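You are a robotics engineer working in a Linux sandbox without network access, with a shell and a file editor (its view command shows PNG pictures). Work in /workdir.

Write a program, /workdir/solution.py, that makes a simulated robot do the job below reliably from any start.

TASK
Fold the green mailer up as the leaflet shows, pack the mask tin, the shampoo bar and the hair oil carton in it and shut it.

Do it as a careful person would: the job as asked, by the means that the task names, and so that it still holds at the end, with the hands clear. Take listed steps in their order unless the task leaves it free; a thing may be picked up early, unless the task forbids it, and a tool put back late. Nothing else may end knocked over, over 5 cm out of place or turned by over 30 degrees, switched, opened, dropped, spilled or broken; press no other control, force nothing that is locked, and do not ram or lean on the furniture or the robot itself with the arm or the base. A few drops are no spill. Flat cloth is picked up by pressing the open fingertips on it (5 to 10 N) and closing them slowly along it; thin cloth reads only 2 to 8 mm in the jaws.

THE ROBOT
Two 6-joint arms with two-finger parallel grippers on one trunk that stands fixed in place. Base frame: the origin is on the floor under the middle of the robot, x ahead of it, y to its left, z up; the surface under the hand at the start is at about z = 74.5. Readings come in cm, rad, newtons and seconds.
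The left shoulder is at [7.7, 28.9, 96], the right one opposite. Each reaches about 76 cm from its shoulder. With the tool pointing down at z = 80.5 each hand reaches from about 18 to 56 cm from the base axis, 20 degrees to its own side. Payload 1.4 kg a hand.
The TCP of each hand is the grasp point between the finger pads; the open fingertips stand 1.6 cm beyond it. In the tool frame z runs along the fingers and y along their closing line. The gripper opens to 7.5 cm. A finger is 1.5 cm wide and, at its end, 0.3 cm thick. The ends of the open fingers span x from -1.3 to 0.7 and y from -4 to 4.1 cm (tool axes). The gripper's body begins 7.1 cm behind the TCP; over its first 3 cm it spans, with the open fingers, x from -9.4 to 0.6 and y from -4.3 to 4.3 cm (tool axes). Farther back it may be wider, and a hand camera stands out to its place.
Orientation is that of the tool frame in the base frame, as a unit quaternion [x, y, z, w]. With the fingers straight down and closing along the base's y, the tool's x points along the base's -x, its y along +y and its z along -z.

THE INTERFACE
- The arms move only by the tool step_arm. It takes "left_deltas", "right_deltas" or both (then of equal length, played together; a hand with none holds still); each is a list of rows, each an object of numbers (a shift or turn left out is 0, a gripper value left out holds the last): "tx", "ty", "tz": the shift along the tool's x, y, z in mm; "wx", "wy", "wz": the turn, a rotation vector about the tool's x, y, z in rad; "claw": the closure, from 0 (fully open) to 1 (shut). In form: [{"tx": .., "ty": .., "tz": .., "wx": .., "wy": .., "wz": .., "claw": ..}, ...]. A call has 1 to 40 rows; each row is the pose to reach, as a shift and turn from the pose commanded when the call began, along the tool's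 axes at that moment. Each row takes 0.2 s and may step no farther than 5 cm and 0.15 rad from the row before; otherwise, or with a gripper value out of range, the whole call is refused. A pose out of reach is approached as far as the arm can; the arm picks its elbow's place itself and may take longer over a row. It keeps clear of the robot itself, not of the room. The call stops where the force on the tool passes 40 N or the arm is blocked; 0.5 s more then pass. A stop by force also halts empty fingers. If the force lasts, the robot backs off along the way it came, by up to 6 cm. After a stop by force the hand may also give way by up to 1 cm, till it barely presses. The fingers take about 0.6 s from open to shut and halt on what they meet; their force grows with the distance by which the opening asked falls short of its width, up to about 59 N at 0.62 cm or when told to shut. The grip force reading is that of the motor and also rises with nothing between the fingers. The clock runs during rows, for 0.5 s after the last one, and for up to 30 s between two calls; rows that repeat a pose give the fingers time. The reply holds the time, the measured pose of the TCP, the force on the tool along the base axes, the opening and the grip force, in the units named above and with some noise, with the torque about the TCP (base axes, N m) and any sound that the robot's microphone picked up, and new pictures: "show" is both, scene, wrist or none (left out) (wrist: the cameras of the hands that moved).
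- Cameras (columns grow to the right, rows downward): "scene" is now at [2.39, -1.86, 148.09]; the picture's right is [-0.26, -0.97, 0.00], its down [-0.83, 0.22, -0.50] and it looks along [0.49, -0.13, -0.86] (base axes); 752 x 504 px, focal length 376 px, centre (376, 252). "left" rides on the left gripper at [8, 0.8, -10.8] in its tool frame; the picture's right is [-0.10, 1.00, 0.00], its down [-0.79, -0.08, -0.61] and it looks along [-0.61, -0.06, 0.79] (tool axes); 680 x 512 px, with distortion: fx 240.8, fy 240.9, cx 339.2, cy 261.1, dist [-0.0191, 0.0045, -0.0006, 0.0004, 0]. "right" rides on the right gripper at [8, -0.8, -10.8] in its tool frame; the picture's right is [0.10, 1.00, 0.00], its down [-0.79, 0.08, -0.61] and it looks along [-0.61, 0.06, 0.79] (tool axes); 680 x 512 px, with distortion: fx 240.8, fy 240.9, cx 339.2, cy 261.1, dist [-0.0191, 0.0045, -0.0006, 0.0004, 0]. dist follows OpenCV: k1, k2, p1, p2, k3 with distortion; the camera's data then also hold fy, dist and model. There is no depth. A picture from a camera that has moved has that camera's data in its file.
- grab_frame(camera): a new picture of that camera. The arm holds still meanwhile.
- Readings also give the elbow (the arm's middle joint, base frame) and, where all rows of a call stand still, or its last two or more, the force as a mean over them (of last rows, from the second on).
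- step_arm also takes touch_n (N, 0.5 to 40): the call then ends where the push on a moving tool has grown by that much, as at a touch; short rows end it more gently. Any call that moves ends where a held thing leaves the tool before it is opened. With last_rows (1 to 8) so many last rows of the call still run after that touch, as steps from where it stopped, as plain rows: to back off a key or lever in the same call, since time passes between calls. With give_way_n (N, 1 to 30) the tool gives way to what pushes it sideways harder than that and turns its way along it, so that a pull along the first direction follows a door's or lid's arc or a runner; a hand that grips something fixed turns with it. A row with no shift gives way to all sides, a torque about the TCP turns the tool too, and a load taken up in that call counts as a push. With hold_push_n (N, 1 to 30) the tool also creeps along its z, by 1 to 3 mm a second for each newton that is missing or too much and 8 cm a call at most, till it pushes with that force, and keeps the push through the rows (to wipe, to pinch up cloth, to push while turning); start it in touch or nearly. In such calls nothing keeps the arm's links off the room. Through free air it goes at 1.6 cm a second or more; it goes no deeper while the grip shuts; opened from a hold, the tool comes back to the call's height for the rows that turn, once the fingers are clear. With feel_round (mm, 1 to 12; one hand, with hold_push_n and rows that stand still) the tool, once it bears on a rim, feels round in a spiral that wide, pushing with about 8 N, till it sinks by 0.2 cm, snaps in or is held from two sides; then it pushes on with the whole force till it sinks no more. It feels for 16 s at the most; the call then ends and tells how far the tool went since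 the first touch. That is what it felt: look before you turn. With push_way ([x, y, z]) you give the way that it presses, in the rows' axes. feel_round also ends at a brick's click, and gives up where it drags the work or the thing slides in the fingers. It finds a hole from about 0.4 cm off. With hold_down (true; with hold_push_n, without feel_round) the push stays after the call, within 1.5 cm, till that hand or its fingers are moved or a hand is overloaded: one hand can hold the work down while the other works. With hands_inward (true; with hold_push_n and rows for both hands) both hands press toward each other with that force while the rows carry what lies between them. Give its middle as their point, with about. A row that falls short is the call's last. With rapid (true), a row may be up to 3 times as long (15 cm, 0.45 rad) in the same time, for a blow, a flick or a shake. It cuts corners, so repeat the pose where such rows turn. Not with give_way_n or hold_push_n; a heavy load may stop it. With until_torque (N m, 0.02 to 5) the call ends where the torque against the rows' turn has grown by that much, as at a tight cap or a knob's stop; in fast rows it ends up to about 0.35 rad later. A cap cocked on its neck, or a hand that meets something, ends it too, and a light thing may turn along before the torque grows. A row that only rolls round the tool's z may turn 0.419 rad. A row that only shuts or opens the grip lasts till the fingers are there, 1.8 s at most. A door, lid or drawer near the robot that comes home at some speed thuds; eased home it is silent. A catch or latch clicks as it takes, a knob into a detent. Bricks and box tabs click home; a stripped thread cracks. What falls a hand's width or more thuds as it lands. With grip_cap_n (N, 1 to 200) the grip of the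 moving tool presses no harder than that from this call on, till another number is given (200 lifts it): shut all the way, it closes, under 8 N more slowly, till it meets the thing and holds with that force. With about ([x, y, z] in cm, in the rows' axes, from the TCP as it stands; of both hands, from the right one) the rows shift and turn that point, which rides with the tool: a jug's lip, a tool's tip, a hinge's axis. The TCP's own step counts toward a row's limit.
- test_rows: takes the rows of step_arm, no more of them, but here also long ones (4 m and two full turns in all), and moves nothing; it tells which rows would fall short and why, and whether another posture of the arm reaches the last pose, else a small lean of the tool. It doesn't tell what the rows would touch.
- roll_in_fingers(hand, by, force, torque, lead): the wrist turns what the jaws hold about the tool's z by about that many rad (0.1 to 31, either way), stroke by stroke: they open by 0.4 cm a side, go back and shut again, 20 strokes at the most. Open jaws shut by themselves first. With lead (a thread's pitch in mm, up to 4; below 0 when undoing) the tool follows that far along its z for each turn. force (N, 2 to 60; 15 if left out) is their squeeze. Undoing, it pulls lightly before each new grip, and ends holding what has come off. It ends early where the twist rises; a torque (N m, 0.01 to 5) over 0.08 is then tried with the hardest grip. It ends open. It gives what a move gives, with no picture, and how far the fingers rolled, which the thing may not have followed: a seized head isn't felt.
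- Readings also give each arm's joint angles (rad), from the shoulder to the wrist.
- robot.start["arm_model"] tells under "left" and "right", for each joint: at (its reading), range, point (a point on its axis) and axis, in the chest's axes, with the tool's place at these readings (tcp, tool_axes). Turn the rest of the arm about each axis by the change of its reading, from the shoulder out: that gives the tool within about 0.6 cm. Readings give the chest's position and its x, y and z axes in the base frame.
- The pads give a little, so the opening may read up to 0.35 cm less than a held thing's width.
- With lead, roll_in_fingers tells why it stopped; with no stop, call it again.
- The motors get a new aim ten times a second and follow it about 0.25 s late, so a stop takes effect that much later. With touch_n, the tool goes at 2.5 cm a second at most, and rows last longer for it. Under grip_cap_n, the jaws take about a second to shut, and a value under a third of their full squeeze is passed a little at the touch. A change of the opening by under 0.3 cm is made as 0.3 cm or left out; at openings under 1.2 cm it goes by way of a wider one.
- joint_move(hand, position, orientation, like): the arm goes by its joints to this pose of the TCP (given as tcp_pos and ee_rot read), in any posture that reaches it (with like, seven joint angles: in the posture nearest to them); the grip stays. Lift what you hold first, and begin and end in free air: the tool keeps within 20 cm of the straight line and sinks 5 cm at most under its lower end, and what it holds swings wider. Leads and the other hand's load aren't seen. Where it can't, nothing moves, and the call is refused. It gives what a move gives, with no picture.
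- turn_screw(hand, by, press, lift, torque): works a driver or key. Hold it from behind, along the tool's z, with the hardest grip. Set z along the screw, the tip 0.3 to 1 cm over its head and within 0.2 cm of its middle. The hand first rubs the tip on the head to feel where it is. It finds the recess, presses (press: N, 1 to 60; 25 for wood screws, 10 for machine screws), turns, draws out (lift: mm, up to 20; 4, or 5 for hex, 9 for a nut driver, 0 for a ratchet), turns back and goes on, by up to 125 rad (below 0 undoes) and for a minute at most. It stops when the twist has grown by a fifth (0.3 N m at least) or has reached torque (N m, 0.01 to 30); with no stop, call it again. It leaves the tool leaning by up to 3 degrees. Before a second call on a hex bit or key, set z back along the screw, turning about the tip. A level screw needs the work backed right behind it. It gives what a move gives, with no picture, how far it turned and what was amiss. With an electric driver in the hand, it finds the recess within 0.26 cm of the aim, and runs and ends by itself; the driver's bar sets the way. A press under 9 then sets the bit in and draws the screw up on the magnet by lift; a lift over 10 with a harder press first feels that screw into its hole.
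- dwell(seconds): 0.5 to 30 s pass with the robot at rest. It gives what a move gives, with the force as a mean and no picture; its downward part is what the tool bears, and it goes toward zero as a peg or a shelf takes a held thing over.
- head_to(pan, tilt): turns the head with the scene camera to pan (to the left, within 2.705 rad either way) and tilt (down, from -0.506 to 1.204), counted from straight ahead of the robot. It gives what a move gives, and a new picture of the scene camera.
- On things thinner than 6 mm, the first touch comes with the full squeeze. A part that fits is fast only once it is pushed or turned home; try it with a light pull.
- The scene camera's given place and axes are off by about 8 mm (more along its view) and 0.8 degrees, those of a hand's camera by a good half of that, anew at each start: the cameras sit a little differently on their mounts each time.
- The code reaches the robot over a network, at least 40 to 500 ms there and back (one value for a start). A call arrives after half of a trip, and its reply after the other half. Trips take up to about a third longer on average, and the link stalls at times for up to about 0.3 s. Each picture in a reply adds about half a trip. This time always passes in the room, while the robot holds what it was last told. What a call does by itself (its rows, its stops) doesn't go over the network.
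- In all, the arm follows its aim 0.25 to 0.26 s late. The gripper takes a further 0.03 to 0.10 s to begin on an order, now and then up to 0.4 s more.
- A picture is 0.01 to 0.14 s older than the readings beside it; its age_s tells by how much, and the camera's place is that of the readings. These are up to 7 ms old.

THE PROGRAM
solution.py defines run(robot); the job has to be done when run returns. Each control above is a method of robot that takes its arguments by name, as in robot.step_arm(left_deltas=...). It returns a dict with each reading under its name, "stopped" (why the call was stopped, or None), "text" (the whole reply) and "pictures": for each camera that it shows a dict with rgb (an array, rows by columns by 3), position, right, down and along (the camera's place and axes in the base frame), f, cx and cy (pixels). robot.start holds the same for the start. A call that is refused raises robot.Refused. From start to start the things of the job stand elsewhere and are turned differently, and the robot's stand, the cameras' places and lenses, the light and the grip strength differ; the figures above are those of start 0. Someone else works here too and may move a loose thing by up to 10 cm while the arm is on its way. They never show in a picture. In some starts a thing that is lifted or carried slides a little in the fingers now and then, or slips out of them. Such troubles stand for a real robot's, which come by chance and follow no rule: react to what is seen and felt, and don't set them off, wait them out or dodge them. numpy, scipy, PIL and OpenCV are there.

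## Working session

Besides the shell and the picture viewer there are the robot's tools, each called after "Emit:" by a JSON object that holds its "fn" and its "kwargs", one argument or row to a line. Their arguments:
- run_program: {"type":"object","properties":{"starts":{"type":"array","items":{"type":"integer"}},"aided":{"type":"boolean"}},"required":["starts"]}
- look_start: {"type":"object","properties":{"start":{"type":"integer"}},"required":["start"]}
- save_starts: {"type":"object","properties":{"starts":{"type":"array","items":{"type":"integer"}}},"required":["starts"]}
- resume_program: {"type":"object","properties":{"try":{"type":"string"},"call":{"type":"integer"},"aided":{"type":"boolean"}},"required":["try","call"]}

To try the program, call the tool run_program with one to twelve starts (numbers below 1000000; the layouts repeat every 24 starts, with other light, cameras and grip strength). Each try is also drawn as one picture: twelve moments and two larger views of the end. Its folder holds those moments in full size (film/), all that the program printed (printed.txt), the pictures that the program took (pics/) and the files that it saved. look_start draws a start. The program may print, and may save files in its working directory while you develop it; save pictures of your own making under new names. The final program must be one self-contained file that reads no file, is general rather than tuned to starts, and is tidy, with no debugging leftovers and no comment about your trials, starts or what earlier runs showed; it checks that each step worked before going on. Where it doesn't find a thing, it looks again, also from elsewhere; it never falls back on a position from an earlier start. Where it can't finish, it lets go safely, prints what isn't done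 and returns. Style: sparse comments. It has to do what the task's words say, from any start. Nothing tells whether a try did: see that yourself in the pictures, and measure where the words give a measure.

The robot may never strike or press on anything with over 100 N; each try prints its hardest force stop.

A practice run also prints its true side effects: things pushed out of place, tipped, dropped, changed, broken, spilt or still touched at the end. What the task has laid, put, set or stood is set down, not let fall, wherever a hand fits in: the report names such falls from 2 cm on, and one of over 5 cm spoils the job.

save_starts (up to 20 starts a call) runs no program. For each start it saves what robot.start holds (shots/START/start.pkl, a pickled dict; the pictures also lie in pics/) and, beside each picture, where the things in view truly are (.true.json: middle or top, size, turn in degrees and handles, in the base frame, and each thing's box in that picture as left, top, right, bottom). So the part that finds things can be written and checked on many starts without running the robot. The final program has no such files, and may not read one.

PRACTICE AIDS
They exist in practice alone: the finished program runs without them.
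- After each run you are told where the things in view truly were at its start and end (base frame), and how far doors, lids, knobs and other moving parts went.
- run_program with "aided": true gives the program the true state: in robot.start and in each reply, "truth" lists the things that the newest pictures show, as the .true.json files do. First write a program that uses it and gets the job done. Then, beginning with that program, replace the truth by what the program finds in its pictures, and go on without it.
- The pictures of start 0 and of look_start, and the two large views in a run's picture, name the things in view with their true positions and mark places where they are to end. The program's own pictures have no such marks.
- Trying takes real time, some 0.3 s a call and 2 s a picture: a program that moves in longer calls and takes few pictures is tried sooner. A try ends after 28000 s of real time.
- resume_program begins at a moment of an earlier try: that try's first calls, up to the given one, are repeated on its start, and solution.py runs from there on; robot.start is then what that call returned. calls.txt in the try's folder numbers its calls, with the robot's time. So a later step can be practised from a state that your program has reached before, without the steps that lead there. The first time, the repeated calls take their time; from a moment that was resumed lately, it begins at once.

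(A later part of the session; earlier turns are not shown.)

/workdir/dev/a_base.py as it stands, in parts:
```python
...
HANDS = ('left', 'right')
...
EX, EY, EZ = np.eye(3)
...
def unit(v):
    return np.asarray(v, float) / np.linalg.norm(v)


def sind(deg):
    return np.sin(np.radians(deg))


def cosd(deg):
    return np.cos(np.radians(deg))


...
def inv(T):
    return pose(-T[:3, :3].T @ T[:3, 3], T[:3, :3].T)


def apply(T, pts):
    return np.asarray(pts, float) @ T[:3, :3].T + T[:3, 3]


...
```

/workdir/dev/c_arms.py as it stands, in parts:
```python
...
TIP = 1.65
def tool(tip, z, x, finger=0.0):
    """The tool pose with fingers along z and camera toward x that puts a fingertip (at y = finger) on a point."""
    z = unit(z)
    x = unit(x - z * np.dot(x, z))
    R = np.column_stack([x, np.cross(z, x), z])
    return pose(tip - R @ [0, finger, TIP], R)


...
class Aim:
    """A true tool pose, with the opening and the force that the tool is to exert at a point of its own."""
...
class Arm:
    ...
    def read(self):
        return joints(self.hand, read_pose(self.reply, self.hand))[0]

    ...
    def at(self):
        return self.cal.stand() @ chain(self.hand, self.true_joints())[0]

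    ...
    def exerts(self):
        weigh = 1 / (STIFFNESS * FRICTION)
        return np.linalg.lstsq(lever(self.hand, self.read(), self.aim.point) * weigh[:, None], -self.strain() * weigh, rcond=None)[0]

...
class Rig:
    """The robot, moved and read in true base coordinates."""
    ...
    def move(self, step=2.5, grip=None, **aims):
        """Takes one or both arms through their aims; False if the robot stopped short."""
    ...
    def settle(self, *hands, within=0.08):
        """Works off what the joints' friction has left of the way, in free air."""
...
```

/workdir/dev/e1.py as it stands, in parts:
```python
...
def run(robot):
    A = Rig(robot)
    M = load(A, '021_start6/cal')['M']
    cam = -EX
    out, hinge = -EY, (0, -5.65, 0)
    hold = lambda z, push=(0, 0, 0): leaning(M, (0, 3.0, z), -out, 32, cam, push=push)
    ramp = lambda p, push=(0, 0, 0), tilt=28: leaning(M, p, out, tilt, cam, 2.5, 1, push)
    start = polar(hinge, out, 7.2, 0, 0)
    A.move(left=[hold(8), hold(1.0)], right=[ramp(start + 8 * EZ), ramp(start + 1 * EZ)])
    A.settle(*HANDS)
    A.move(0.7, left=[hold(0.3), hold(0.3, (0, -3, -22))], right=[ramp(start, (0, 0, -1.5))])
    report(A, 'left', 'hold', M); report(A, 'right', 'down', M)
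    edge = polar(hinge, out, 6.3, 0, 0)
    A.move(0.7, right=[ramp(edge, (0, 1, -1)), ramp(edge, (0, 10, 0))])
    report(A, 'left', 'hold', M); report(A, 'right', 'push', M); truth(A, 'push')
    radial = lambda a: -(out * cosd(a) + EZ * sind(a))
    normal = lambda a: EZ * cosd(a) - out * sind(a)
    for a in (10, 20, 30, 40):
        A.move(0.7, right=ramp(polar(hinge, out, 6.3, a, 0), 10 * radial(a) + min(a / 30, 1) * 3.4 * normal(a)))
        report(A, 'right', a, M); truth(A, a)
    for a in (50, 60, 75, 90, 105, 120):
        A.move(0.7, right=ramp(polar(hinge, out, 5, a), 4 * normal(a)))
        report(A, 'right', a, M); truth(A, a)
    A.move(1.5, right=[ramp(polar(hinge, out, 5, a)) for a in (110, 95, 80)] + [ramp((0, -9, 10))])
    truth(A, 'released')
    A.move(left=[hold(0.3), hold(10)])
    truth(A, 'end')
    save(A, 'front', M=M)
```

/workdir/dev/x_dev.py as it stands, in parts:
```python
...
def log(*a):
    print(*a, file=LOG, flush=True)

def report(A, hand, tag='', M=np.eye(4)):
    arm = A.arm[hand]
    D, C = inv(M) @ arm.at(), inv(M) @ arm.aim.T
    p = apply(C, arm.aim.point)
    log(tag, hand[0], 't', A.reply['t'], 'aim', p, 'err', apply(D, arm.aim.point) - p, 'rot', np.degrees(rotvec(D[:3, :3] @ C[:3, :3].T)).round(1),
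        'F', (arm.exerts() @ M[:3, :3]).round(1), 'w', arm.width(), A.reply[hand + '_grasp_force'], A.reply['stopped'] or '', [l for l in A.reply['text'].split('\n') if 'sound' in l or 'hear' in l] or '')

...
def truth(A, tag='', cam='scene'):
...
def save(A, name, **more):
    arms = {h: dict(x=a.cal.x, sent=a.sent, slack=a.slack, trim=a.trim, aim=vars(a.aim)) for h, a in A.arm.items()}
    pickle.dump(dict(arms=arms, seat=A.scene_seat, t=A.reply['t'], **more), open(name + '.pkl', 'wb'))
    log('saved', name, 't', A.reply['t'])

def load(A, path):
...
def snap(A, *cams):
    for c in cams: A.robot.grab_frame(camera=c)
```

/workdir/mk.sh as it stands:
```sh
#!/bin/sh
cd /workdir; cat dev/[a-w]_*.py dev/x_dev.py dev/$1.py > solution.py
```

```bash
cd /workdir && ./lg; tail -1 $(ls -d runs/*/ | tail -1)calls.txt
```

```text
hold l t 127.7 aim [0.  3.  0.3] err [-0.01 -0.35 -0.1 ] rot [-0.5  0.1 -0.2] F [  1.2  -3.1 -22.7] w 0.0 40.2  
down r t 127.7 aim [  0.   -12.85   0.  ] err [ 0.12  0.14 -0.04] rot [-0.4 -0.6  0.8] F [-0.  -0.1 -0.5] w 2.51 0.2  
hold l t 130.5 aim [0.  3.  0.3] err [-0.02 -0.35 -0.09] rot [-0.5  0.  -0.2] F [  1.2  -3.1 -22.7] w 0.0 40.6  
push r t 130.5 aim [  0.   -11.95   0.  ] err [-0.35  4.54  1.38] rot [9.4 0.6 1.3] F [-0.2  0.1  0.9] w 2.51 0.2  
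    push (44.0, -8.5, 74.6, -1.0, 0) 
10 r t 132.0 aim [  0.   -11.85   1.09] err [-0.3   4.69  1.46] rot [9.3 0.5 1.6] F [-0.   0.1  0.3] w 2.51 0.1  
    10 
20 r t 133.4 aim [  0.   -11.57   2.15] err [-0.25  4.61  1.31] rot [9.3 0.1 1.5] F [-0.4 -0.   0.5] w 2.51 0.1  
    20 
30 r t 134.9 aim [  0.   -11.11   3.15] err [-0.54  4.71  1.06] rot [9.  0.6 1.9] F [-0.  -0.2  0.8] w 2.51 0.1  
    30 
40 r t 136.2 aim [  0.   -10.48   4.05] err [-0.45  4.14  0.49] rot [7.7 0.3 1.8] F [-0.2 -0.1  0.5] w 2.51 0.1  
    40 
50 r t 137.6 aim [ 0.   -8.98  3.73] err [0.26 1.79 0.88] rot [ 4.1 -0.5  0.5] F [-0.3 -0.2  1. ] w 2.51 0.0  
    50 
60 r t 139.0 aim [-0.   -8.28  4.26] err [0.16 1.74 1.04] rot [ 4.2 -0.3  0.5] F [-0.1  0.6 -0.1] w 2.51 0.0  
    60 
75 r t 140.6 aim [-0.   -7.09  4.79] err [-0.14  1.92  0.97] rot [4.3 0.1 0.5] F [ 0.2  0.3 -0.1] w 2.51 0.1  
    75 
90 r t 142.0 aim [-0.  -5.8  5. ] err [0.01 1.86 0.88] rot [ 4.  -0.5  1.2] F [ 0.   0.5 -0.3] w 2.51 0.1  
    90 
105 r t 143.5 aim [ 0.   -4.5   4.87] err [0.35 1.55 0.63] rot [ 3.6 -1.1  1. ] F [-0.5  1.  -1.3] w 2.51 0.1  
    105 
120 r t 145.0 aim [-0.   -3.28  4.41] err [0.03 1.27 0.12] rot [ 2.3 -0.3  1.2] F [ 0.   0.9 -1.1] w 2.51 0.1  
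    120 
    released 
    end (44.0, -8.5, 74.7, -1.0, 0) 
saved front t 150.6
95 150.8 s grab_frame
```

```bash
cd /workdir && python3 - <<'EOF'
s=open('dev/e1.py').read()
s=s.replace("tilt=28","tilt=20").replace("ramp(start, (0, 0, -1.5))","ramp(start, (0, 0, -4))")
s=s.replace("""    A.move(0.7, right=[ramp(edge, (0, 1, -1)), ramp(edge, (0, 10, 0))])
    report(A, 'left', 'hold', M); report(A, 'right', 'push', M); truth(A, 'push')
""","""    for f in ((0, 3, -4), (0, 7, -4), (0, 11, -3), (0, 11, 0)):
        A.move(0.7, right=ramp(edge, f)); report(A, 'right', 'push', M)
    snap(A, 'right')
""")
open('dev/e1.py','w').write(s)
EOF
./mk.sh e1
```

```text
(no output)
```

Emit:
{"fn": "resume_program", "kwargs": {
  "try": "021_start6",
  "call": 64,
  "aided": true
}}

```text
start 6: the program ran to its end; ended at 154 s after 34 calls; force stops 0; side effects: none; picture: runs/023_start6/film.png
truly, at the start (base frame, cm): green mailer middle [44.0, -8.5, 74.6], turned -1.0 degrees; mask tin middle [52.8, -29.9, 75.7], turned -41.0 degrees; green mailer inside top [44.0, -8.1, 74.8], turned -1.0 degrees; shampoo bar middle [34.7, 27.6, 75.5], turned -108.0 degrees; hair oil carton middle [59.1, 24.8, 75.6], turned -104.0 degrees; green mailer left lid wing middle [33.1, 9.1, 74.6], turned to 0.0 degrees (shut 90.0, open 0.0); green mailer left back ear middle [32.0, 0.3, 74.6], turned to 0.0 degrees (shut 90.0, open 0.0); green mailer tuck flap middle [44.2, 17.2, 74.6], turned to -0.0 degrees (shut 90.0, open 0.0); green mailer lid middle [44.1, 9.0, 74.6], turned to -0.0 degrees (shut 90.0, open 0.0); green mailer left front ear middle [31.9, -17.0, 74.6], turned to -0.0 degrees (shut 90.0, open 0.0); green mailer left outer wall middle [31.0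, -8.4, 74.6], turned to -0.0 degrees (shut 90.0, open 0.0); green mailer left wall top middle [27.5, -8.3, 74.6], turned to 0.0 degrees (shut 90.0, open 0.0); green mailer left inner wall middle [24.0, -8.3, 74.6], turned to 0.0 degrees (shut 90.0, open 0.0); green mailer back wall middle [44.0, 0.3, 74.6], turned to -0.0 degrees (shut 90.0, open 0.0); green mailer front wall middle [43.9, -17.3, 74.6], turned to 0.0 degrees (shut 90.0, open 0.0); green mailer right lid wing middle [55.1, 8.9, 74.6], turned to 0.0 degrees (shut 90.0, open 0.0)
truly, at the end (base frame, cm): green mailer middle [43.9, -8.5, 74.7], turned -1.0 degrees; mask tin middle [52.8, -29.9, 75.7], turned -41.0 degrees; green mailer inside top [43.9, -8.1, 74.8], turned -1.0 degrees; shampoo bar middle [34.7, 27.6, 75.5], turned -108.0 degrees; hair oil carton middle [59.1, 24.8, 75.6], turned -104.0 degrees; green mailer front wall middle [43.9, -17.3, 74.7], turned to -0.0 degrees (shut 90.0, open 0.0); green mailer back wall middle [44.0, 0.3, 74.7], turned to 0.0 degrees (shut 90.0, open 0.0); green mailer left front ear middle [31.9, -17.1, 74.7], turned to 0.0 degrees (shut 90.0, open 0.0); green mailer left back ear middle [32.0, 0.3, 74.7], turned to 0.0 degrees (shut 90.0, open 0.0); green mailer right front ear middle [55.9, -17.3, 74.7], turned to 0.0 degrees (shut 90.0, open 0.0); green mailer right back ear middle [56.0, 0.0, 74.7], turned to 0.0 degrees (shut 90.0, open 0.0); green mailer left outer wall middle [30.9, -8.4, 74.7], turned to 0.0 degrees (shut 90.0, open 0.0); green mailer lid middle [44.1, 8.9, 74.7], turned to -0.0 degrees (shut 90.0, open 0.0); green mailer right outer wall middle [56.9, -8.6, 74.7], turned to 0.0 degrees (shut 90.0, open 0.0); green mailer left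 wall top middle [27.5, -8.3, 74.7], turned to -0.0 degrees (shut 90.0, open 0.0); green mailer right wall top middle [60.4, -8.7, 74.7], turned to -0.0 degrees (shut 90.0, open 0.0)
truly, parts that move: green mailer left lid wing turns from 90 (shut) to 0 (open) degrees: 0 at the start, 0 to 0 on the way, 0 at the end; green mailer left back ear turns from 90 (shut) to 0 (open) degrees: 0 at the start, 0 to 0 on the way, 0 at the end; green mailer tuck flap turns from 90 (shut) to 0 (open) degrees: -0 at the start, -0 to -0 on the way, -0 at the end; green mailer lid turns from 90 (shut) to 0 (open) degrees: -0 at the start, -0 to -0 on the way, -0 at the end; green mailer left front ear turns from 90 (shut) to 0 (open) degrees: -0 at the start, -0 to -0 on the way, 0 at the end; green mailer left outer wall turns from 90 (shut) to 0 (open) degrees: -0 at the start, -0 to -0 on the way, 0 at the end; green mailer left wall top turns from 90 (shut) to 0 (open) degrees: 0 at the start, 0 to 0 on the way, -0 at the end; green mailer left inner wall turns from 90 (shut) to 0 (open) degrees: 0 at the start, 0 to 0 on the way, 0 at the end
```

```bash
cd /workdir && ./lg; tail -1 $(ls -d runs/*/ | tail -1)calls.txt
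```

```text
hold l t 127.3 aim [0.  3.  0.3] err [-0.29 -0.42 -0.23] rot [-0.7  0.5 -0.3] F [  1.3  -2.5 -22.2] w 0.0 40.2  
down r t 127.3 aim [ -0.   -12.85   0.  ] err [ 0.24 -0.36 -0.08] rot [-0.2 -0.4 -0.2] F [-0.4  0.4 -4.1] w 2.47 0.2  
push r t 128.9 aim [ -0.   -11.95   0.  ] err [ 0.03  0.66 -0.06] rot [ 1.5 -0.   0.4] F [-0.1  1.8 -3.6] w 2.51 0.4  
push r t 130.2 aim [ -0.   -11.95   0.  ] err [ 0.    1.   -0.07] rot [2.1 0.1 0.1] F [-0.1  5.  -3.4] w 2.51 1.7  
push r t 131.8 aim [ -0.   -11.95   0.  ] err [-0.03  1.09 -0.05] rot [ 2.2 -0.   0.3] F [ 0.1  8.8 -1.9] w 2.55 3.9  
push r t 133.0 aim [ -0.   -11.95   0.  ] err [-0.02  1.09 -0.04] rot [2.3 0.1 0.1] F [0.1 8.7 0.8] w 2.58 4.6  
10 r t 134.7 aim [ -0.   -11.85   1.09] err [ 0.04  1.02 -0.34] rot [ 2.3  0.1 -0. ] F [-0.   7.7  0.6] w 2.55 3.8  
    10 (44.0, -8.5, 74.6, -1.0, 0) 
20 r t 136.2 aim [ -0.   -11.57   2.15] err [0.07 4.63 1.06] rot [ 9.5 -0.4  1.3] F [-0.3  1.1 -0.2] w 2.51 0.1  
    20 
30 r t 137.6 aim [  0.   -11.11   3.15] err [-0.01  4.69  0.77] rot [ 9.6 -0.2  1.4] F [-0.3  1.  -0.2] w 2.51 0.1  
    30 
40 r t 138.9 aim [  0.   -10.48   4.05] err [-0.04  4.56  0.43] rot [ 9.3 -0.2  1.5] F [-0.4  0.5 -0.8] w 2.51 0.0  
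    40 
50 r t 140.6 aim [ 0.   -8.98  3.73] err [0.56 1.76 0.94] rot [ 4.6 -0.9  0.1] F [-0.5  0.3 -0.5] w 2.51 0.1  
    50 
60 r t 142.0 aim [-0.   -8.28  4.26] err [0.41 1.81 1.05] rot [ 4.5 -0.8  0.3] F [-0.2  0.8 -1. ] w 2.51 0.1  
    60 
75 r t 143.5 aim [ 0.   -7.09  4.79] err [0.25 1.98 0.89] rot [ 4.6 -0.5  0.2] F [-0.1  0.6 -0.9] w 2.51 0.1  
    75 
90 r t 145.0 aim [-0.  -5.8  5. ] err [0.29 2.08 0.91] rot [ 4.2 -0.6  0.9] F [ 0.1  0.9 -1.8] w 2.51 0.0  
    90 
105 r t 146.5 aim [-0.   -4.5   4.87] err [0.37 2.03 0.5 ] rot [ 3.9 -1.   0.8] F [-0.3  0.2 -0.6] w 2.51 0.2  
    105 
120 r t 147.9 aim [ 0.   -3.28  4.41] err [0.15 1.82 0.01] rot [ 2.8 -0.8  1.1] F [-0.2  0.1  0. ] w 2.51 0.0  
    120 
    released 
    end (43.9, -8.5, 74.7, -1.0, 0) 
saved front t 153.6
98 153.8 s grab_frame
```

```bash
cd /workdir && cat >> dev/x_dev.py <<'EOF'

def leaning(M, tip, away, tilt, camera, width=0.0, finger=0, push=(0, 0, 0)):
    """An aim in the mailer's frame: the hand leans toward `away`; finger +1 puts the lower fingertip on the point."""
    z = -(unit(away) * sind(tilt) + EZ * cosd(tilt))
    T = tool(np.array(tip, float), z, np.array(camera, float))
    y = finger * width / 2 * (1 if T[:3, 1] @ away > 0 else -1)
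    return Aim(M @ tool(np.array(tip, float), z, np.array(camera, float), y), width, M[:3, :3] @ np.array(push, float), (0, y, TIP))

def polar(hinge, out, r, a, off=0.15):
    return np.array(hinge, float) + r * (out * cosd(a) + EZ * sind(a)) - off * (EZ * cosd(a) - out * sind(a))
EOF
cat > dev/e1.py <<'EOF'

def run(robot):
    A = Rig(robot)
    M = load(A, '021_start6/cal')['M']
    cam = -EX
    out, hinge = -EY, (2.5, -5.65, 0)
    hold = lambda z, push=(0, 0, 0): leaning(M, (2.5, 3.0, z), -out, 32, cam, push=push)
    ramp = lambda p, push=(0, 0, 0), tilt=15: leaning(M, p, out, tilt, cam, 2.5, 1, push)
    start = polar(hinge, out, 7.0, 0, 0)
    A.move(left=[hold(8), hold(1.0)], right=[ramp(start + 8 * EZ), ramp(start + 1 * EZ)])
    A.settle(*HANDS)
    A.move(0.7, left=[hold(0.3), hold(0.3, (0, -5, -24))], right=[ramp(start), ramp(start, (0, 0, -4))])
    report(A, 'left', 'hold', M); report(A, 'right', 'down', M)
    edge = polar(hinge, out, 6.3, 0, 0)
    radial = lambda a: -(out * cosd(a) + EZ * sind(a))
    normal = lambda a: EZ * cosd(a) - out * sind(a)
    F = 15
    A.move(0.7, right=[ramp(edge, (0, 4, -4)), ramp(edge, (0, F, -3))])
    report(A, 'right', 'push', M)
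    A.move(1.2, right=[ramp(edge, (0, F, 0))] + [ramp(polar(hinge, out, 6.3, a, 0), F * radial(a) + min(a / 30, 1) * 3.4 * normal(a), 15 + a / 3) for a in (10, 20, 30, 40)])
    report(A, 'right', 40, M); snap(A, 'right'); truth(A, 40)
    for a in (50, 60, 75, 90, 105, 120):
        A.move(0.7, right=ramp(polar(hinge, out, 5, a), 4 * normal(a), 28))
        report(A, 'right', a, M); truth(A, a)
    A.move(1.5, right=[ramp(polar(hinge, out, 5, a), tilt=28) for a in (110, 95, 80)] + [ramp((0, -9, 10), tilt=28)])
    truth(A, 'released')
    A.move(left=[hold(0.3), hold(10)])
    truth(A, 'end')
    save(A, 'front', M=M)
EOF
./mk.sh e1
```

```text
(no output)
```

Emit:
{"fn": "resume_program", "kwargs": {
  "try": "021_start6",
  "call": 64,
  "aided": true
}}

```text
start 6: the program ran to its end; ended at 149 s after 25 calls; force stops 0; side effects: none; picture: runs/024_start6/film.png
truly, at the start (base frame, cm): green mailer middle [44.0, -8.5, 74.6], turned -1.0 degrees; mask tin middle [52.8, -29.9, 75.7], turned -41.0 degrees; green mailer inside top [44.0, -8.1, 74.8], turned -1.0 degrees; shampoo bar middle [34.7, 27.6, 75.5], turned -108.0 degrees; hair oil carton middle [59.1, 24.8, 75.6], turned -104.0 degrees; green mailer left lid wing middle [33.1, 9.1, 74.6], turned to 0.0 degrees (shut 90.0, open 0.0); green mailer left back ear middle [32.0, 0.3, 74.6], turned to 0.0 degrees (shut 90.0, open 0.0); green mailer tuck flap middle [44.2, 17.2, 74.6], turned to -0.0 degrees (shut 90.0, open 0.0); green mailer lid middle [44.1, 9.0, 74.6], turned to -0.0 degrees (shut 90.0, open 0.0); green mailer left front ear middle [31.9, -17.0, 74.6], turned to -0.0 degrees (shut 90.0, open 0.0); green mailer left outer wall middle [31.0, -8.4, 74.6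], turned to -0.0 degrees (shut 90.0, open 0.0); green mailer left wall top middle [27.5, -8.3, 74.6], turned to 0.0 degrees (shut 90.0, open 0.0); green mailer left inner wall middle [24.0, -8.3, 74.6], turned to 0.0 degrees (shut 90.0, open 0.0); green mailer back wall middle [44.0, 0.3, 74.6], turned to -0.0 degrees (shut 90.0, open 0.0); green mailer front wall middle [43.9, -17.3, 74.6], turned to 0.0 degrees (shut 90.0, open 0.0); green mailer right lid wing middle [55.1, 8.9, 74.6], turned to 0.0 degrees (shut 90.0, open 0.0)
truly, at the end (base frame, cm): green mailer middle [44.0, -8.5, 74.6], turned -1.0 degrees; mask tin middle [52.8, -29.9, 75.7], turned -41.0 degrees; green mailer inside top [44.0, -8.1, 74.8], turned -1.0 degrees; shampoo bar middle [34.7, 27.6, 75.5], turned -108.0 degrees; hair oil carton middle [59.1, 24.8, 75.6], turned -104.0 degrees; green mailer front wall middle [43.9, -17.3, 74.7], turned to -0.0 degrees (shut 90.0, open 0.0); green mailer back wall middle [44.0, 0.3, 74.7], turned to 0.0 degrees (shut 90.0, open 0.0); green mailer right back ear middle [56.0, 0.1, 74.7], turned to 0.0 degrees (shut 90.0, open 0.0); green mailer right outer wall middle [57.0, -8.6, 74.7], turned to 0.0 degrees (shut 90.0, open 0.0); green mailer left front ear middle [31.9, -17.0, 74.7], turned to 0.0 degrees (shut 90.0, open 0.0); green mailer right front ear middle [55.9, -17.3, 74.7], turned to 0.0 degrees (shut 90.0, open 0.0); green mailer lid middle [44.1, 9.0, 74.7], turned to -0.0 degrees (shut 90.0, open 0.0); green mailer right wall top middle [60.4, -8.6, 74.7], turned to -0.0 degrees (shut 90.0, open 0.0); green mailer left back ear middle [32.0, 0.3, 74.7], turned to 0.0 degrees (shut 90.0, open 0.0); green mailer left outer wall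 middle [31.0, -8.4, 74.7], turned to 0.0 degrees (shut 90.0, open 0.0); green mailer right lid wing middle [55.1, 8.9, 74.7], turned to 0.0 degrees (shut 90.0, open 0.0)
truly, parts that move: green mailer left lid wing turns from 90 (shut) to 0 (open) degrees: 0 at the start, 0 to 0 on the way, 0 at the end; green mailer left back ear turns from 90 (shut) to 0 (open) degrees: 0 at the start, 0 to 0 on the way, 0 at the end; green mailer tuck flap turns from 90 (shut) to 0 (open) degrees: -0 at the start, -0 to -0 on the way, -0 at the end; green mailer lid turns from 90 (shut) to 0 (open) degrees: -0 at the start, -0 to -0 on the way, -0 at the end; green mailer left front ear turns from 90 (shut) to 0 (open) degrees: -0 at the start, -0 to -0 on the way, 0 at the end; green mailer left outer wall turns from 90 (shut) to 0 (open) degrees: -0 at the start, -0 to -0 on the way, 0 at the end; green mailer left wall top turns from 90 (shut) to 0 (open) degrees: 0 at the start, 0 to 0 on the way, 0 at the end; green mailer left inner wall turns from 90 (shut) to 0 (open) degrees: 0 at the start, 0 to 0 on the way, 0 at the end
```

```bash
cd /workdir && ./lg; tail -1 $(ls -d runs/*/ | tail -1)calls.txt
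```

```text
hold l t 127.7 aim [2.5 3.  0.3] err [ 0.05 -0.5  -0.11] rot [-0.3 -0.5 -0.4] F [  1.3  -4.8 -24.2] w 0.0 40.4  
down r t 127.7 aim [  2.5  -12.65   0.  ] err [ 0.15  0.08 -0.09] rot [-0.2 -0.   0.5] F [-0.2  0.3 -4.8] w 2.51 0.1  
push r t 131.4 aim [  2.5  -11.95   0.  ] err [ 0.06  0.4  -0.08] rot [ 0.4 -0.   0.3] F [ 0.4 14.5 -2.8] w 2.62 7.1  
40 r t 133.1 aim [  2.5  -10.48   4.05] err [-1.19  5.27 -0.25] rot [8.6 1.  3.8] F [0.3 1.1 1.3] w 2.51 0.0  
    40 (44.0, -8.5, 74.6, -1.0, 0) 
50 r t 135.3 aim [ 2.5  -8.98  3.73] err [-0.17  2.27  0.91] rot [4.2 0.3 0.9] F [ 0.2 -0.8  1.4] w 2.51 0.1  
    50 
60 r t 136.8 aim [ 2.5  -8.28  4.26] err [0.21 2.07 1.39] rot [ 4.5 -0.4  0.5] F [-0.   0.4 -0.7] w 2.51 0.0  
    60 
75 r t 138.2 aim [ 2.5  -7.09  4.79] err [-0.25  2.3   1.02] rot [4.2 0.3 0.8] F [0.3 0.  0.1] w 2.51 0.1  
    75 
90 r t 139.7 aim [ 2.5 -5.8  5. ] err [0.03 2.07 1.06] rot [ 4.  -0.4  0.7] F [ 0.   0.3 -0.7] w 2.51 0.0  
    90 
105 r t 141.2 aim [ 2.5  -4.5   4.87] err [-0.01  1.72  0.28] rot [ 3.2 -0.1  0.9] F [-0.   0.5 -0.6] w 2.51 0.0  
    105 
120 r t 142.7 aim [ 2.5  -3.28  4.41] err [-0.11  1.35  0.  ] rot [ 2.3 -0.1  0.9] F [-0.   0.4 -0.6] w 2.51 0.2  
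    120 
    released 
    end 
saved front t 148.7
89 148.9 s grab_frame
```

```bash
cd /workdir && cat > dev/e1.py <<'EOF'

def run(robot):
    A = Rig(robot)
    M = load(A, '021_start6/cal')['M']
    cam = -EX
    out, hinge = -EY, (2.5, -5.65, 0)
    hold = lambda z, push=(0, 0, 0): leaning(M, (2.5, 3.0, z), -out, 32, cam, push=push)
    ramp = lambda p, push=(0, 0, 0), tilt=15: leaning(M, p, out, tilt, cam, 2.5, 1, push)
    start = polar(hinge, out, 7.0, 0, 0)
    A.move(left=[hold(8), hold(1.0)], right=[ramp(start + 8 * EZ), ramp(start + 1 * EZ)])
    A.settle(*HANDS)
    A.move(0.7, left=[hold(0.3), hold(0.3, (0, -5, -24))])
    edge = polar(hinge, out, 6.0, 0, 0)
    radial = lambda a: -(out * cosd(a) + EZ * sind(a))
    normal = lambda a: EZ * cosd(a) - out * sind(a)
    F = 15
    for tilt, roll in ((15, 0), (2, 0), (-4, -1)):
        log('tilt', tilt, roll)
        A.move(right=[ramp(start + 3 * EZ, tilt=tilt), ramp(start + 0.7 * EZ, tilt=tilt)])
        A.move(0.7, right=[ramp(start, tilt=tilt), ramp(start, (0, 0, -4), tilt), ramp(edge, (0, 4, -4), tilt), ramp(edge, (0, F, -3), tilt)])
        report(A, 'right', 'push', M)
        if tilt == 15: snap(A, 'right', 'left')
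        for a in (0, 4, 8, 12, 16, 20, 25, 30, 36):
            A.move(2, right=ramp(polar(hinge, out, 6.0, a, 0), F * radial(a) + min(a / 30, 1) * 3.4 * normal(a), tilt + roll * a))
            report(A, 'right', a, M)
            if np.linalg.norm(A.arm['right'].exerts()) < 5: break
        A.move(right=[ramp((2.5, -13, 6), tilt=tilt)])
        truth(A, 'after', 'right')
EOF
./mk.sh e1
```

```text
(no output)
```

Emit:
{"fn": "resume_program", "kwargs": {
  "try": "021_start6",
  "call": 64,
  "aided": true
}}

```text
start 6: the program ran to its end; ended at 164 s after 31 calls; force stops 0; side effects: mailer is still touched; picture: runs/025_start6/film.png
truly, at the start (base frame, cm): green mailer middle [44.0, -8.5, 74.6], turned -1.0 degrees; mask tin middle [52.8, -29.9, 75.7], turned -41.0 degrees; green mailer inside top [44.0, -8.1, 74.8], turned -1.0 degrees; shampoo bar middle [34.7, 27.6, 75.5], turned -108.0 degrees; hair oil carton middle [59.1, 24.8, 75.6], turned -104.0 degrees; green mailer left lid wing middle [33.1, 9.1, 74.6], turned to 0.0 degrees (shut 90.0, open 0.0); green mailer left back ear middle [32.0, 0.3, 74.6], turned to 0.0 degrees (shut 90.0, open 0.0); green mailer tuck flap middle [44.2, 17.2, 74.6], turned to -0.0 degrees (shut 90.0, open 0.0); green mailer lid middle [44.1, 9.0, 74.6], turned to -0.0 degrees (shut 90.0, open 0.0); green mailer left front ear middle [31.9, -17.0, 74.6], turned to -0.0 degrees (shut 90.0, open 0.0); green mailer left outer wall middle [31.0, -8.4, 74.6], turned to -0.0 degrees (shut 90.0, open 0.0); green mailer left wall top middle [27.5, -8.3, 74.6], turned to 0.0 degrees (shut 90.0, open 0.0); green mailer left inner wall middle [24.0, -8.3, 74.6], turned to 0.0 degrees (shut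 90.0, open 0.0); green mailer back wall middle [44.0, 0.3, 74.6], turned to -0.0 degrees (shut 90.0, open 0.0); green mailer front wall middle [43.9, -17.3, 74.6], turned to 0.0 degrees (shut 90.0, open 0.0); green mailer right lid wing middle [55.1, 8.9, 74.6], turned to 0.0 degrees (shut 90.0, open 0.0)
truly, at the end (base frame, cm): green mailer middle [44.0, -8.4, 74.6], turned -1.0 degrees; mask tin middle [52.8, -29.9, 75.7], turned -41.0 degrees; green mailer inside top [44.0, -8.0, 74.8], turned -1.0 degrees; shampoo bar middle [34.7, 27.6, 75.5], turned -108.0 degrees; green mailer back wall middle [44.0, 0.4, 74.6], turned to 0.0 degrees (shut 90.0, open 0.0); green mailer front wall middle [43.9, -17.2, 74.7], turned to 0.0 degrees (shut 90.0, open 0.0); green mailer right back ear middle [56.0, 0.1, 74.7], turned to 0.0 degrees (shut 90.0, open 0.0); green mailer right outer wall middle [57.0, -8.5, 74.7], turned to 0.0 degrees (shut 90.0, open 0.0); green mailer right front ear middle [55.9, -17.2, 74.7], turned to 0.0 degrees (shut 90.0, open 0.0); green mailer lid middle [44.1, 9.0, 74.7], turned to -0.0 degrees (shut 90.0, open 0.0); green mailer right wall top middle [60.4, -8.6, 74.7], turned to -0.0 degrees (shut 90.0, open 0.0); green mailer left back ear middle [32.0, 0.4, 74.7], turned to 0.0 degrees (shut 90.0, open 0.0); green mailer right lid wing middle [55.2, 9.0, 74.7], turned to 0.0 degrees (shut 90.0, open 0.0); green mailer left outer wall middle [31.0, -8.3, 74.7], turned to 0.0 degrees (shut 90.0, open 0.0); green mailer left front ear middle [31.9, -17.0, 74.7], turned to 0.0 degrees (shut 90.0, open 0.0); green mailer right inner wall middle [63.9, -8.6, 74.7], turned to -0.0 degrees (shut 90.0, open 0.0)
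truly, parts that move: green mailer left lid wing turns from 90 (shut) to 0 (open) degrees: 0 at the start, 0 to 0 on the way, 0 at the end; green mailer left back ear turns from 90 (shut) to 0 (open) degrees: 0 at the start, 0 to 0 on the way, 0 at the end; green mailer tuck flap turns from 90 (shut) to 0 (open) degrees: -0 at the start, -0 to -0 on the way, -0 at the end; green mailer lid turns from 90 (shut) to 0 (open) degrees: -0 at the start, -0 to -0 on the way, -0 at the end; green mailer left front ear turns from 90 (shut) to 0 (open) degrees: -0 at the start, -0 to -0 on the way, 0 at the end; green mailer left outer wall turns from 90 (shut) to 0 (open) degrees: -0 at the start, -0 to -0 on the way, 0 at the end; green mailer left wall top turns from 90 (shut) to 0 (open) degrees: 0 at the start, 0 to 0 on the way, 0 at the end; green mailer left inner wall turns from 90 (shut) to 0 (open) degrees: 0 at the start, 0 to 0 on the way, 0 at the end
```

```bash
cd /workdir && ./lg; ls $(ls -d runs/*/ | tail -1)pics
```

```text
tilt 15 0
push r t 133.5 aim [  2.5  -11.65   0.  ] err [ 0.07  0.11 -0.1 ] rot [ 0.2 -0.1  0.1] F [ 0.3 14.9 -2.8] w 2.62 6.5  
0 r t 135.1 aim [  2.5  -11.65   0.  ] err [ 0.07  0.12 -0.08] rot [ 0.1 -0.1  0.1] F [ 0.4 14.9  0.1] w 2.62 7.0  
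4 r t 136.0 aim [  2.5  -11.64   0.42] err [ 0.11  0.11 -0.43] rot [ 0.1 -0.1  0.1] F [ 0.3 14.7  0.4] w 2.62 7.5  
8 r t 137.1 aim [  2.5  -11.59   0.84] err [ 0.14  0.05 -0.53] rot [-0.1 -0.2  0.2] F [ 0.2 14.8  0.4] w 2.62 7.5  
12 r t 138.1 aim [  2.5  -11.52   1.25] err [ 0.11 -0.01 -0.76] rot [-0.1 -0.2  0.2] F [ 0.1 14.6  0.7] w 2.62 6.6  
16 r t 139.0 aim [  2.5  -11.42   1.65] err [ 0.08 -0.07 -0.77] rot [-0.3 -0.5  0.3] F [ 0.  14.5  1.1] w 2.62 7.0  
20 r t 140.0 aim [  2.5  -11.29   2.05] err [ 0.09 -0.15 -0.9 ] rot [-0.3 -0.3  0.3] F [ 0.1 14.7  0.1] w 2.62 6.5  
25 r t 141.0 aim [  2.5  -11.09   2.54] err [ 0.08 -0.28 -1.18] rot [-1.  -0.1  0.6] F [ 0.1 14.9 -0.3] w 2.62 7.1  
30 r t 141.9 aim [  2.5  -10.85   3.  ] err [ 0.1  -0.5  -1.57] rot [-1.  -0.1  0.6] F [-0.  14.8  0. ] w 2.62 7.8  
36 r t 142.9 aim [  2.5  -10.5    3.53] err [ 0.09 -0.78 -2.  ] rot [-2.   0.   0.5] F [-0.1 14.5 -0.2] w 2.62 7.8  
    after (44.0, -8.4, 74.6, -1.0, 0) 
tilt 2 0
push r t 151.1 aim [  2.5  -11.65  -0.  ] err [ 0.13  0.14 -0.02] rot [ 0.3 -0.3  0.2] F [ 0.3 14.9 -2.9] w 2.58 5.3  
0 r t 152.1 aim [  2.5  -11.65  -0.  ] err [0.03 0.13 0.08] rot [ 0.2 -0.   0.4] F [ 0.5 15.  -0.5] w 2.62 7.8  
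4 r t 153.0 aim [  2.5  -11.64   0.42] err [-0.65  8.    0.38] rot [12.3 -0.1  3.2] F [1.1 2.4 3.6] w 2.51 0.1  
    after 
tilt -4 -1
push r t 161.2 aim [  2.5  -11.65   0.  ] err [0.37 9.01 0.23] rot [16.8 -1.6  1.1] F [ 0.2  0.8 -0.8] w 2.51 0.1  
0 r t 162.1 aim [  2.5  -11.65   0.  ] err [0.46 9.19 0.51] rot [16.7 -1.7  1.2] F [0.2 0.4 0.5] w 2.51 0.0  
    after 
083_scene.json
083_scene.png
093_right.json
093_right.png
094_left.json
094_left.png
107_right.json
107_right.png
114_right.json
114_right.png
120_right.json
120_right.png
```

```bash
cd /workdir && cat > dev/e1.py <<'EOF'

def run(robot):
    A = Rig(robot)
    M = load(A, '021_start6/cal')['M']
    cam = -EX
    out, hinge = -EY, (2.5, -5.65, 0)
    hold = lambda z, push=(0, 0, 0): leaning(M, (2.5, 3.0, z), -out, 32, cam, push=push)
    ramp = lambda p, push=(0, 0, 0), tilt=15: leaning(M, p, out, tilt, cam, 2.5, 1, push)
    start = polar(hinge, out, 7.0, 0, 0)
    A.move(left=[hold(8), hold(1.0)], right=[ramp(start + 8 * EZ), ramp(start + 1 * EZ)])
    A.move(0.7, left=[hold(0.3), hold(0.3, (0, -5, -24))])
    edge = polar(hinge, out, 6.0, 0, 0)
    F = 15
    arm = A.arm['right']
    tip = lambda: apply(inv(M) @ arm.at(), arm.aim.point)[1:]
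    for tilt in (8, 15, 22, 30, 38, 46):
        A.move(right=[ramp(start + 3 * EZ, tilt=tilt), ramp(start + 0.7 * EZ, tilt=tilt)])
        A.move(0.7, right=[ramp(start, tilt=tilt), ramp(start, (0, 0, -5), tilt)])
        out_ = [f'tilt {tilt} down z {tip()[1]:.2f}']
        A.move(0.7, right=[ramp(edge, (0, 4, -5), tilt), ramp(edge, (0, F, -5), tilt)])
        out_.append(f'push {tip()}')
        for z, f in [(0.5, 15), (1.2, 15), (1.2, 13), (1.2, 11), (1.2, 9), (1.2, 7), (1.2, 5), (1.2, 3)]:
            if np.linalg.norm(arm.exerts()) < 2: break
            A.move(1, right=ramp(edge + z * EZ, (0, f, 3 - 0.2 * f), tilt))
            out_.append(f'{tip()}{arm.exerts()[1:].round(1)}')
        log(*out_)
        A.move(right=[ramp((2.5, -13, 4), tilt=tilt)])
    truth(A, 'after', 'right')
EOF
./mk.sh e1
```

```text
(no output)
```

Emit:
{"fn": "resume_program", "kwargs": {
  "try": "021_start6",
  "call": 64,
  "aided": true
}}

```text
start 6: the program ran to its end; ended at 207 s after 58 calls; force stops 1, the hardest at 40 N; side effects: mailer is still touched; picture: runs/026_start6/film.png
truly, at the start (base frame, cm): green mailer middle [44.0, -8.5, 74.6], turned -1.0 degrees; mask tin middle [52.8, -29.9, 75.7], turned -41.0 degrees; green mailer inside top [44.0, -8.1, 74.8], turned -1.0 degrees; shampoo bar middle [34.7, 27.6, 75.5], turned -108.0 degrees; hair oil carton middle [59.1, 24.8, 75.6], turned -104.0 degrees; green mailer left lid wing middle [33.1, 9.1, 74.6], turned to 0.0 degrees (shut 90.0, open 0.0); green mailer left back ear middle [32.0, 0.3, 74.6], turned to 0.0 degrees (shut 90.0, open 0.0); green mailer tuck flap middle [44.2, 17.2, 74.6], turned to -0.0 degrees (shut 90.0, open 0.0); green mailer lid middle [44.1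, 9.0, 74.6], turned to -0.0 degrees (shut 90.0, open 0.0); green mailer left front ear middle [31.9, -17.0, 74.6], turned to -0.0 degrees (shut 90.0, open 0.0); green mailer left outer wall middle [31.0, -8.4, 74.6], turned to -0.0 degrees (shut 90.0, open 0.0); green mailer left wall top middle [27.5, -8.3, 74.6], turned to 0.0 degrees (shut 90.0, open 0.0); green mailer left inner wall middle [24.0, -8.3, 74.6], turned to 0.0 degrees (shut 90.0, open 0.0); green mailer back wall middle [44.0, 0.3, 74.6], turned to -0.0 degrees (shut 90.0, open 0.0); green mailer front wall middle [43.9, -17.3, 74.6], turned to 0.0 degrees (shut 90.0, open 0.0); green mailer right lid wing middle [55.1, 8.9, 74.6], turned to 0.0 degrees (shut 90.0, open 0.0)
truly, at the end (base frame, cm): green mailer middle [44.0, -8.0, 74.6], turned -1.0 degrees; mask tin middle [52.8, -29.9, 75.7], turned -41.0 degrees; green mailer inside top [44.0, -7.6, 74.8], turned -1.0 degrees; shampoo bar middle [34.7, 27.6, 75.5], turned -108.0 degrees; hair oil carton middle [59.1, 24.8, 75.6], turned -104.0 degrees; green mailer back wall middle [44.1, 0.8, 74.7], turned to 0.1 degrees (shut 90.0, open 0.0); green mailer front wall middle [43.9, -16.8, 74.7], turned to 0.6 degrees (shut 90.0, open 0.0); green mailer right back ear middle [56.1, 0.5, 74.7], turned to 0.0 degrees (shut 90.0, open 0.0); green mailer right outer wall middle [57.0, -8.2, 74.7], turned to 0.7 degrees (shut 90.0, open 0.0); green mailer right front ear middle [55.9, -16.8, 74.7], turned to 0.0 degrees (shut 90.0, open 0.0); green mailer lid middle [44.2, 9.4, 74.7], turned to -0.1 degrees (shut 90.0, open 0.0); green mailer right wall top middle [60.5, -8.2, 74.7], turned to 0.0 degrees (shut 90.0, open 0.0); green mailer left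 back ear middle [32.1, 0.7, 74.7], turned to 0.1 degrees (shut 90.0, open 0.0); green mailer left outer wall middle [31.0, -7.9, 74.7], turned to 0.1 degrees (shut 90.0, open 0.0); green mailer left front ear middle [31.9, -16.6, 74.7], turned to 0.0 degrees (shut 90.0, open 0.0); green mailer right lid wing middle [55.2, 9.3, 74.7], turned to 0.0 degrees (shut 90.0, open 0.0)
truly, parts that move: green mailer left lid wing turns from 90 (shut) to 0 (open) degrees: 0 at the start, 0 to 0 on the way, 0 at the end; green mailer left back ear turns from 90 (shut) to 0 (open) degrees: 0 at the start, 0 to 0.1 on the way, 0.1 at the end; green mailer tuck flap turns from 90 (shut) to 0 (open) degrees: -0 at the start, -0 to -0 on the way, -0 at the end; green mailer lid turns from 90 (shut) to 0 (open) degrees: -0 at the start, -0.1 to -0 on the way, -0.1 at the end; green mailer left front ear turns from 90 (shut) to 0 (open) degrees: -0 at the start, -0 to -0 on the way, 0 at the end; green mailer left outer wall turns from 90 (shut) to 0 (open) degrees: -0 at the start, -0 to 0.1 on the way, 0.1 at the end; green mailer left wall top turns from 90 (shut) to 0 (open) degrees: 0 at the start, 0 to 0 on the way, 0 at the end; green mailer left inner wall turns from 90 (shut) to 0 (open) degrees: 0 at the start, 0 to 0 on the way, 0 at the end
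```

```bash
cd /workdir && ./lg; python3 - <<'EOF'
import cv2
a=cv2.imread('/workdir/runs/025_start6/pics/093_right.png')[200:330,280:400]
b=cv2.imread('/workdir/runs/025_start6/pics/094_left.png')
cv2.imwrite('/workdir/tmp/m.png', cv2.hconcat([cv2.resize(a,(472,512),interpolation=cv2.INTER_CUBIC),b]))
EOF
```

```text
tilt 8 down z -0.16 push [-11.55  -0.1 ] [-11.57   0.22][15.   0.6] [-11.5    0.88][14.9  0.4] [-11.51   1.04][12.9  0.8] [-11.55   1.09][11.   0.6] [-11.55   1.22][9.1 0.3] [-11.58   1.2 ][7.1 0.7] [-9.69  1.95][2.  0.5] [-9.45  2.19][ 0.  -0.4]
tilt 15 down z -0.13 push [-11.52  -0.06] [-11.52   0.2 ][14.7  1. ] [-11.46   0.98][14.5  1.1] [-11.48   1.07][12.7  0.8] [-11.47   1.32][10.9 -0.2] [-11.48   1.3 ][8.9 0.4] [-11.52   1.31][7.2 0.5] [-7.89  2.62][-0.8  0.3]
tilt 22 down z -0.07 push [-11.5   -0.04] [-11.5    0.45][15.1 -0.7] [-11.43   1.02][14.8 -0.2] [-11.46   1.12][13.2 -0.8] [-6.17  2.65][1.3 1.9] [-6.13  3.23][-0.5 -0.2]
tilt 30 down z -0.05 push [-11.49   0.01] [-11.5    0.19][14.6  0.7] [-4.87  3.28][0.7 3.4] [-4.89  3.82][-0.6  0.4]
tilt 38 down z -0.05 push [-11.46   0.04] [-11.43   0.37][14.5  0.6] [-11.31   1.24][14.6 -0.1] [-11.35   1.33][12.8 -0. ] [-11.36   1.33][10.8  0.3] [-11.42   1.35][9.  0.5] [-11.42   1.36][6.6 1.5] [-9.63  2.49][1.3 0.6]
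STOP stopped in row 3 (left hand): the force on the tool passed its limit at 40 N (the readings are from after the stop); the commanded pose is now the measured one []
tilt 46 down z 0.02 push [-11.47   0.11] [-10.88   1.01][-0.4 -0.2]
    after (44.0, -8.0, 74.6, -1.0, 0) FW=1 ROW=1
```

View /workdir/tmp/m.png

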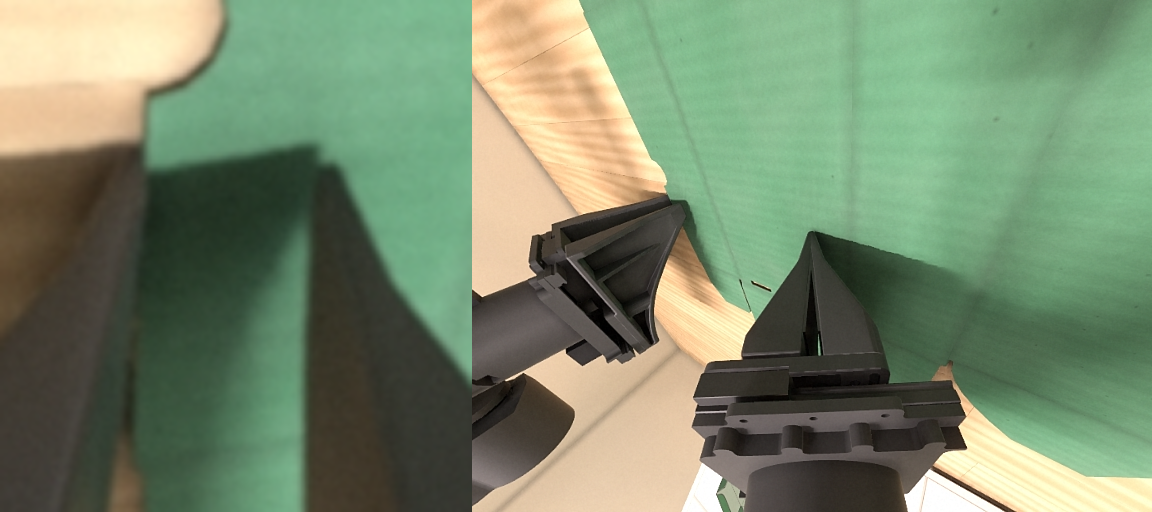

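```bash
cd /workdir
cat > dev/e1.py <<'EOF'

def run(robot):
    A = Rig(robot)
    M = load(A, '021_start6/cal')['M']
    cam = -EX
    out, hinge = EY, (0, -5.65, 0)
    hold = lambda z, push=(0, 0, 0): leaning(M, (0, -7.8, z), -out, 40, cam, push=push)
    ramp = lambda p, push=(0, 0, 0), tilt=15: leaning(M, p, out, tilt, cam, 2.5, 1, push)
    R = 28.72 + 5.65
    start = polar(hinge, out, R + 0.7, 0, 0)
    A.move(right=[hold(8), hold(1.0)], left=[ramp(start + 8 * EZ), ramp(start + 1 * EZ)])
    A.move(0.7, right=[hold(0.3), hold(0.3, (0, 2, -18))])
    edge = polar(hinge, out, R - 0.1, 0, 0)
    arm = A.arm['left']
    tip = lambda: apply(inv(M) @ arm.at(), arm.aim.point)[1:]
    for tilt, F in ((8, 5), (15, 5), (22, 5), (30, 5), (15, 3), (15, 7)):
        A.move(left=[ramp(start + 4 * EZ, tilt=tilt), ramp(start + 0.7 * EZ, tilt=tilt)])
        A.move(0.7, left=[ramp(start, tilt=tilt), ramp(start, (0, 0, -4), tilt)])
        out_ = [f'tilt {tilt} down z {tip()[1]:.2f}']
        A.move(0.7, left=[ramp(edge, (0, -F - 1.5, -4), tilt)])
        out_.append(f'push {tip()}')
        for a in (2, 5, 9, 13):
            A.move(1, left=ramp(polar(hinge, out, R - 0.1, a, 0), (0, -F, 0), tilt))
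            out_.append(f'{tip()}{arm.exerts()[1:].round(1)}')
            if arm.exerts()[1] > -1: break
        log(*out_)
        truth(A, 'up')
        A.move(left=[ramp(tuple(polar(hinge, out, R + 2, a, 0)), tilt=tilt)])
    truth(A, 'after')
EOF
./mk.sh e1
```

```text
(no output)
```

Emit:
{"fn": "resume_program", "kwargs": {
  "try": "021_start6",
  "call": 64,
  "aided": true
}}

```text
start 6: the program ran to its end; ended at 194 s after 57 calls; force stops 0; side effects: mailer front is still touched; picture: runs/027_start6/film.png
truly, at the start (base frame, cm): green mailer middle [44.0, -8.5, 74.6], turned -1.0 degrees; mask tin middle [52.8, -29.9, 75.7], turned -41.0 degrees; green mailer inside top [44.0, -8.1, 74.8], turned -1.0 degrees; shampoo bar middle [34.7, 27.6, 75.5], turned -108.0 degrees; hair oil carton middle [59.1, 24.8, 75.6], turned -104.0 degrees; green mailer left lid wing middle [33.1, 9.1, 74.6], turned to 0.0 degrees (shut 90.0, open 0.0); green mailer left back ear middle [32.0, 0.3, 74.6], turned to 0.0 degrees (shut 90.0, open 0.0); green mailer tuck flap middle [44.2, 17.2, 74.6], turned to -0.0 degrees (shut 90.0, open 0.0); green mailer lid middle [44.1, 9.0, 74.6], turned to -0.0 degrees (shut 90.0, open 0.0); green mailer left front ear middle [31.9, -17.0, 74.6], turned to -0.0 degrees (shut 90.0, open 0.0); green mailer left outer wall middle [31.0, -8.4, 74.6], turned to -0.0 degrees (shut 90.0, open 0.0); green mailer left wall top middle [27.5, -8.3, 74.6], turned to 0.0 degrees (shut 90.0, open 0.0); green mailer left inner wall middle [24.0, -8.3, 74.6], turned to 0.0 degrees (shut 90.0, open 0.0); green mailer back wall middle [44.0, 0.3, 74.6], turned to -0.0 degrees (shut 90.0, open 0.0); green mailer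 front wall middle [43.9, -17.3, 74.6], turned to 0.0 degrees (shut 90.0, open 0.0); green mailer right lid wing middle [55.1, 8.9, 74.6], turned to 0.0 degrees (shut 90.0, open 0.0)
truly, at the end (base frame, cm): green mailer middle [44.0, -8.5, 74.7], turned -1.0 degrees; mask tin middle [52.8, -29.9, 75.7], turned -41.0 degrees; green mailer inside top [44.0, -8.1, 74.8], turned -1.0 degrees; shampoo bar middle [34.7, 27.6, 75.5], turned -108.0 degrees; hair oil carton middle [59.1, 24.8, 75.6], turned -104.0 degrees; green mailer front wall middle [43.9, -17.2, 74.6], turned to 0.5 degrees (shut 90.0, open 0.0); green mailer tuck flap middle [44.2, 17.3, 74.7], turned to 0.8 degrees (shut 90.0, open 0.0); green mailer left front ear middle [31.9, -17.0, 74.7], turned to 0.0 degrees (shut 90.0, open 0.0); green mailer right front ear middle [55.9, -17.2, 74.7], turned to 0.0 degrees (shut 90.0, open 0.0); green mailer lid middle [44.1, 9.0, 74.7], turned to -0.8 degrees (shut 90.0, open 0.0); green mailer left outer wall middle [31.0, -8.3, 74.7], turned to 0.4 degrees (shut 90.0, open 0.0); green mailer right outer wall middle [57.0, -8.6, 74.7], turned to 0.4 degrees (shut 90.0, open 0.0); green mailer back wall middle [44.1, 0.4, 74.8], turned to -0.3 degrees (shut 90.0, open 0.0); green mailer left wall top middle [27.5, -8.3, 74.7], turned to -0.0 degrees (shut 90.0, open 0.0); green mailer left lid wing middle [33.1, 9.1, 74.8], turned to 1.4 degrees (shut 90.0, open 0.0); green mailer right lid wing middle [55.2, 8.9, 74.8], turned to 1.3 degrees (shut 90.0, open 0.0)
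truly, parts that move: green mailer left lid wing turns from 90 (shut) to 0 (open) degrees: 0 at the start, 0 to 1.4 on the way, 1.4 at the end; green mailer left back ear turns from 90 (shut) to 0 (open) degrees: 0 at the start, 0 to 0 on the way, 0 at the end; green mailer tuck flap turns from 90 (shut) to 0 (open) degrees: -0 at the start, -0 to 3.6 on the way, 0.8 at the end; green mailer lid turns from 90 (shut) to 0 (open) degrees: -0 at the start, -0.8 to 10.6 on the way, -0.8 at the end; green mailer left front ear turns from 90 (shut) to 0 (open) degrees: -0 at the start, -0 to -0 on the way, 0 at the end; green mailer left outer wall turns from 90 (shut) to 0 (open) degrees: -0 at the start, -0 to 0.4 on the way, 0.4 at the end; green mailer left wall top turns from 90 (shut) to 0 (open) degrees: 0 at the start, 0 to 0 on the way, -0 at the end; green mailer left inner wall turns from 90 (shut) to 0 (open) degrees: 0 at the start, 0 to 0 on the way, 0 at the end
```

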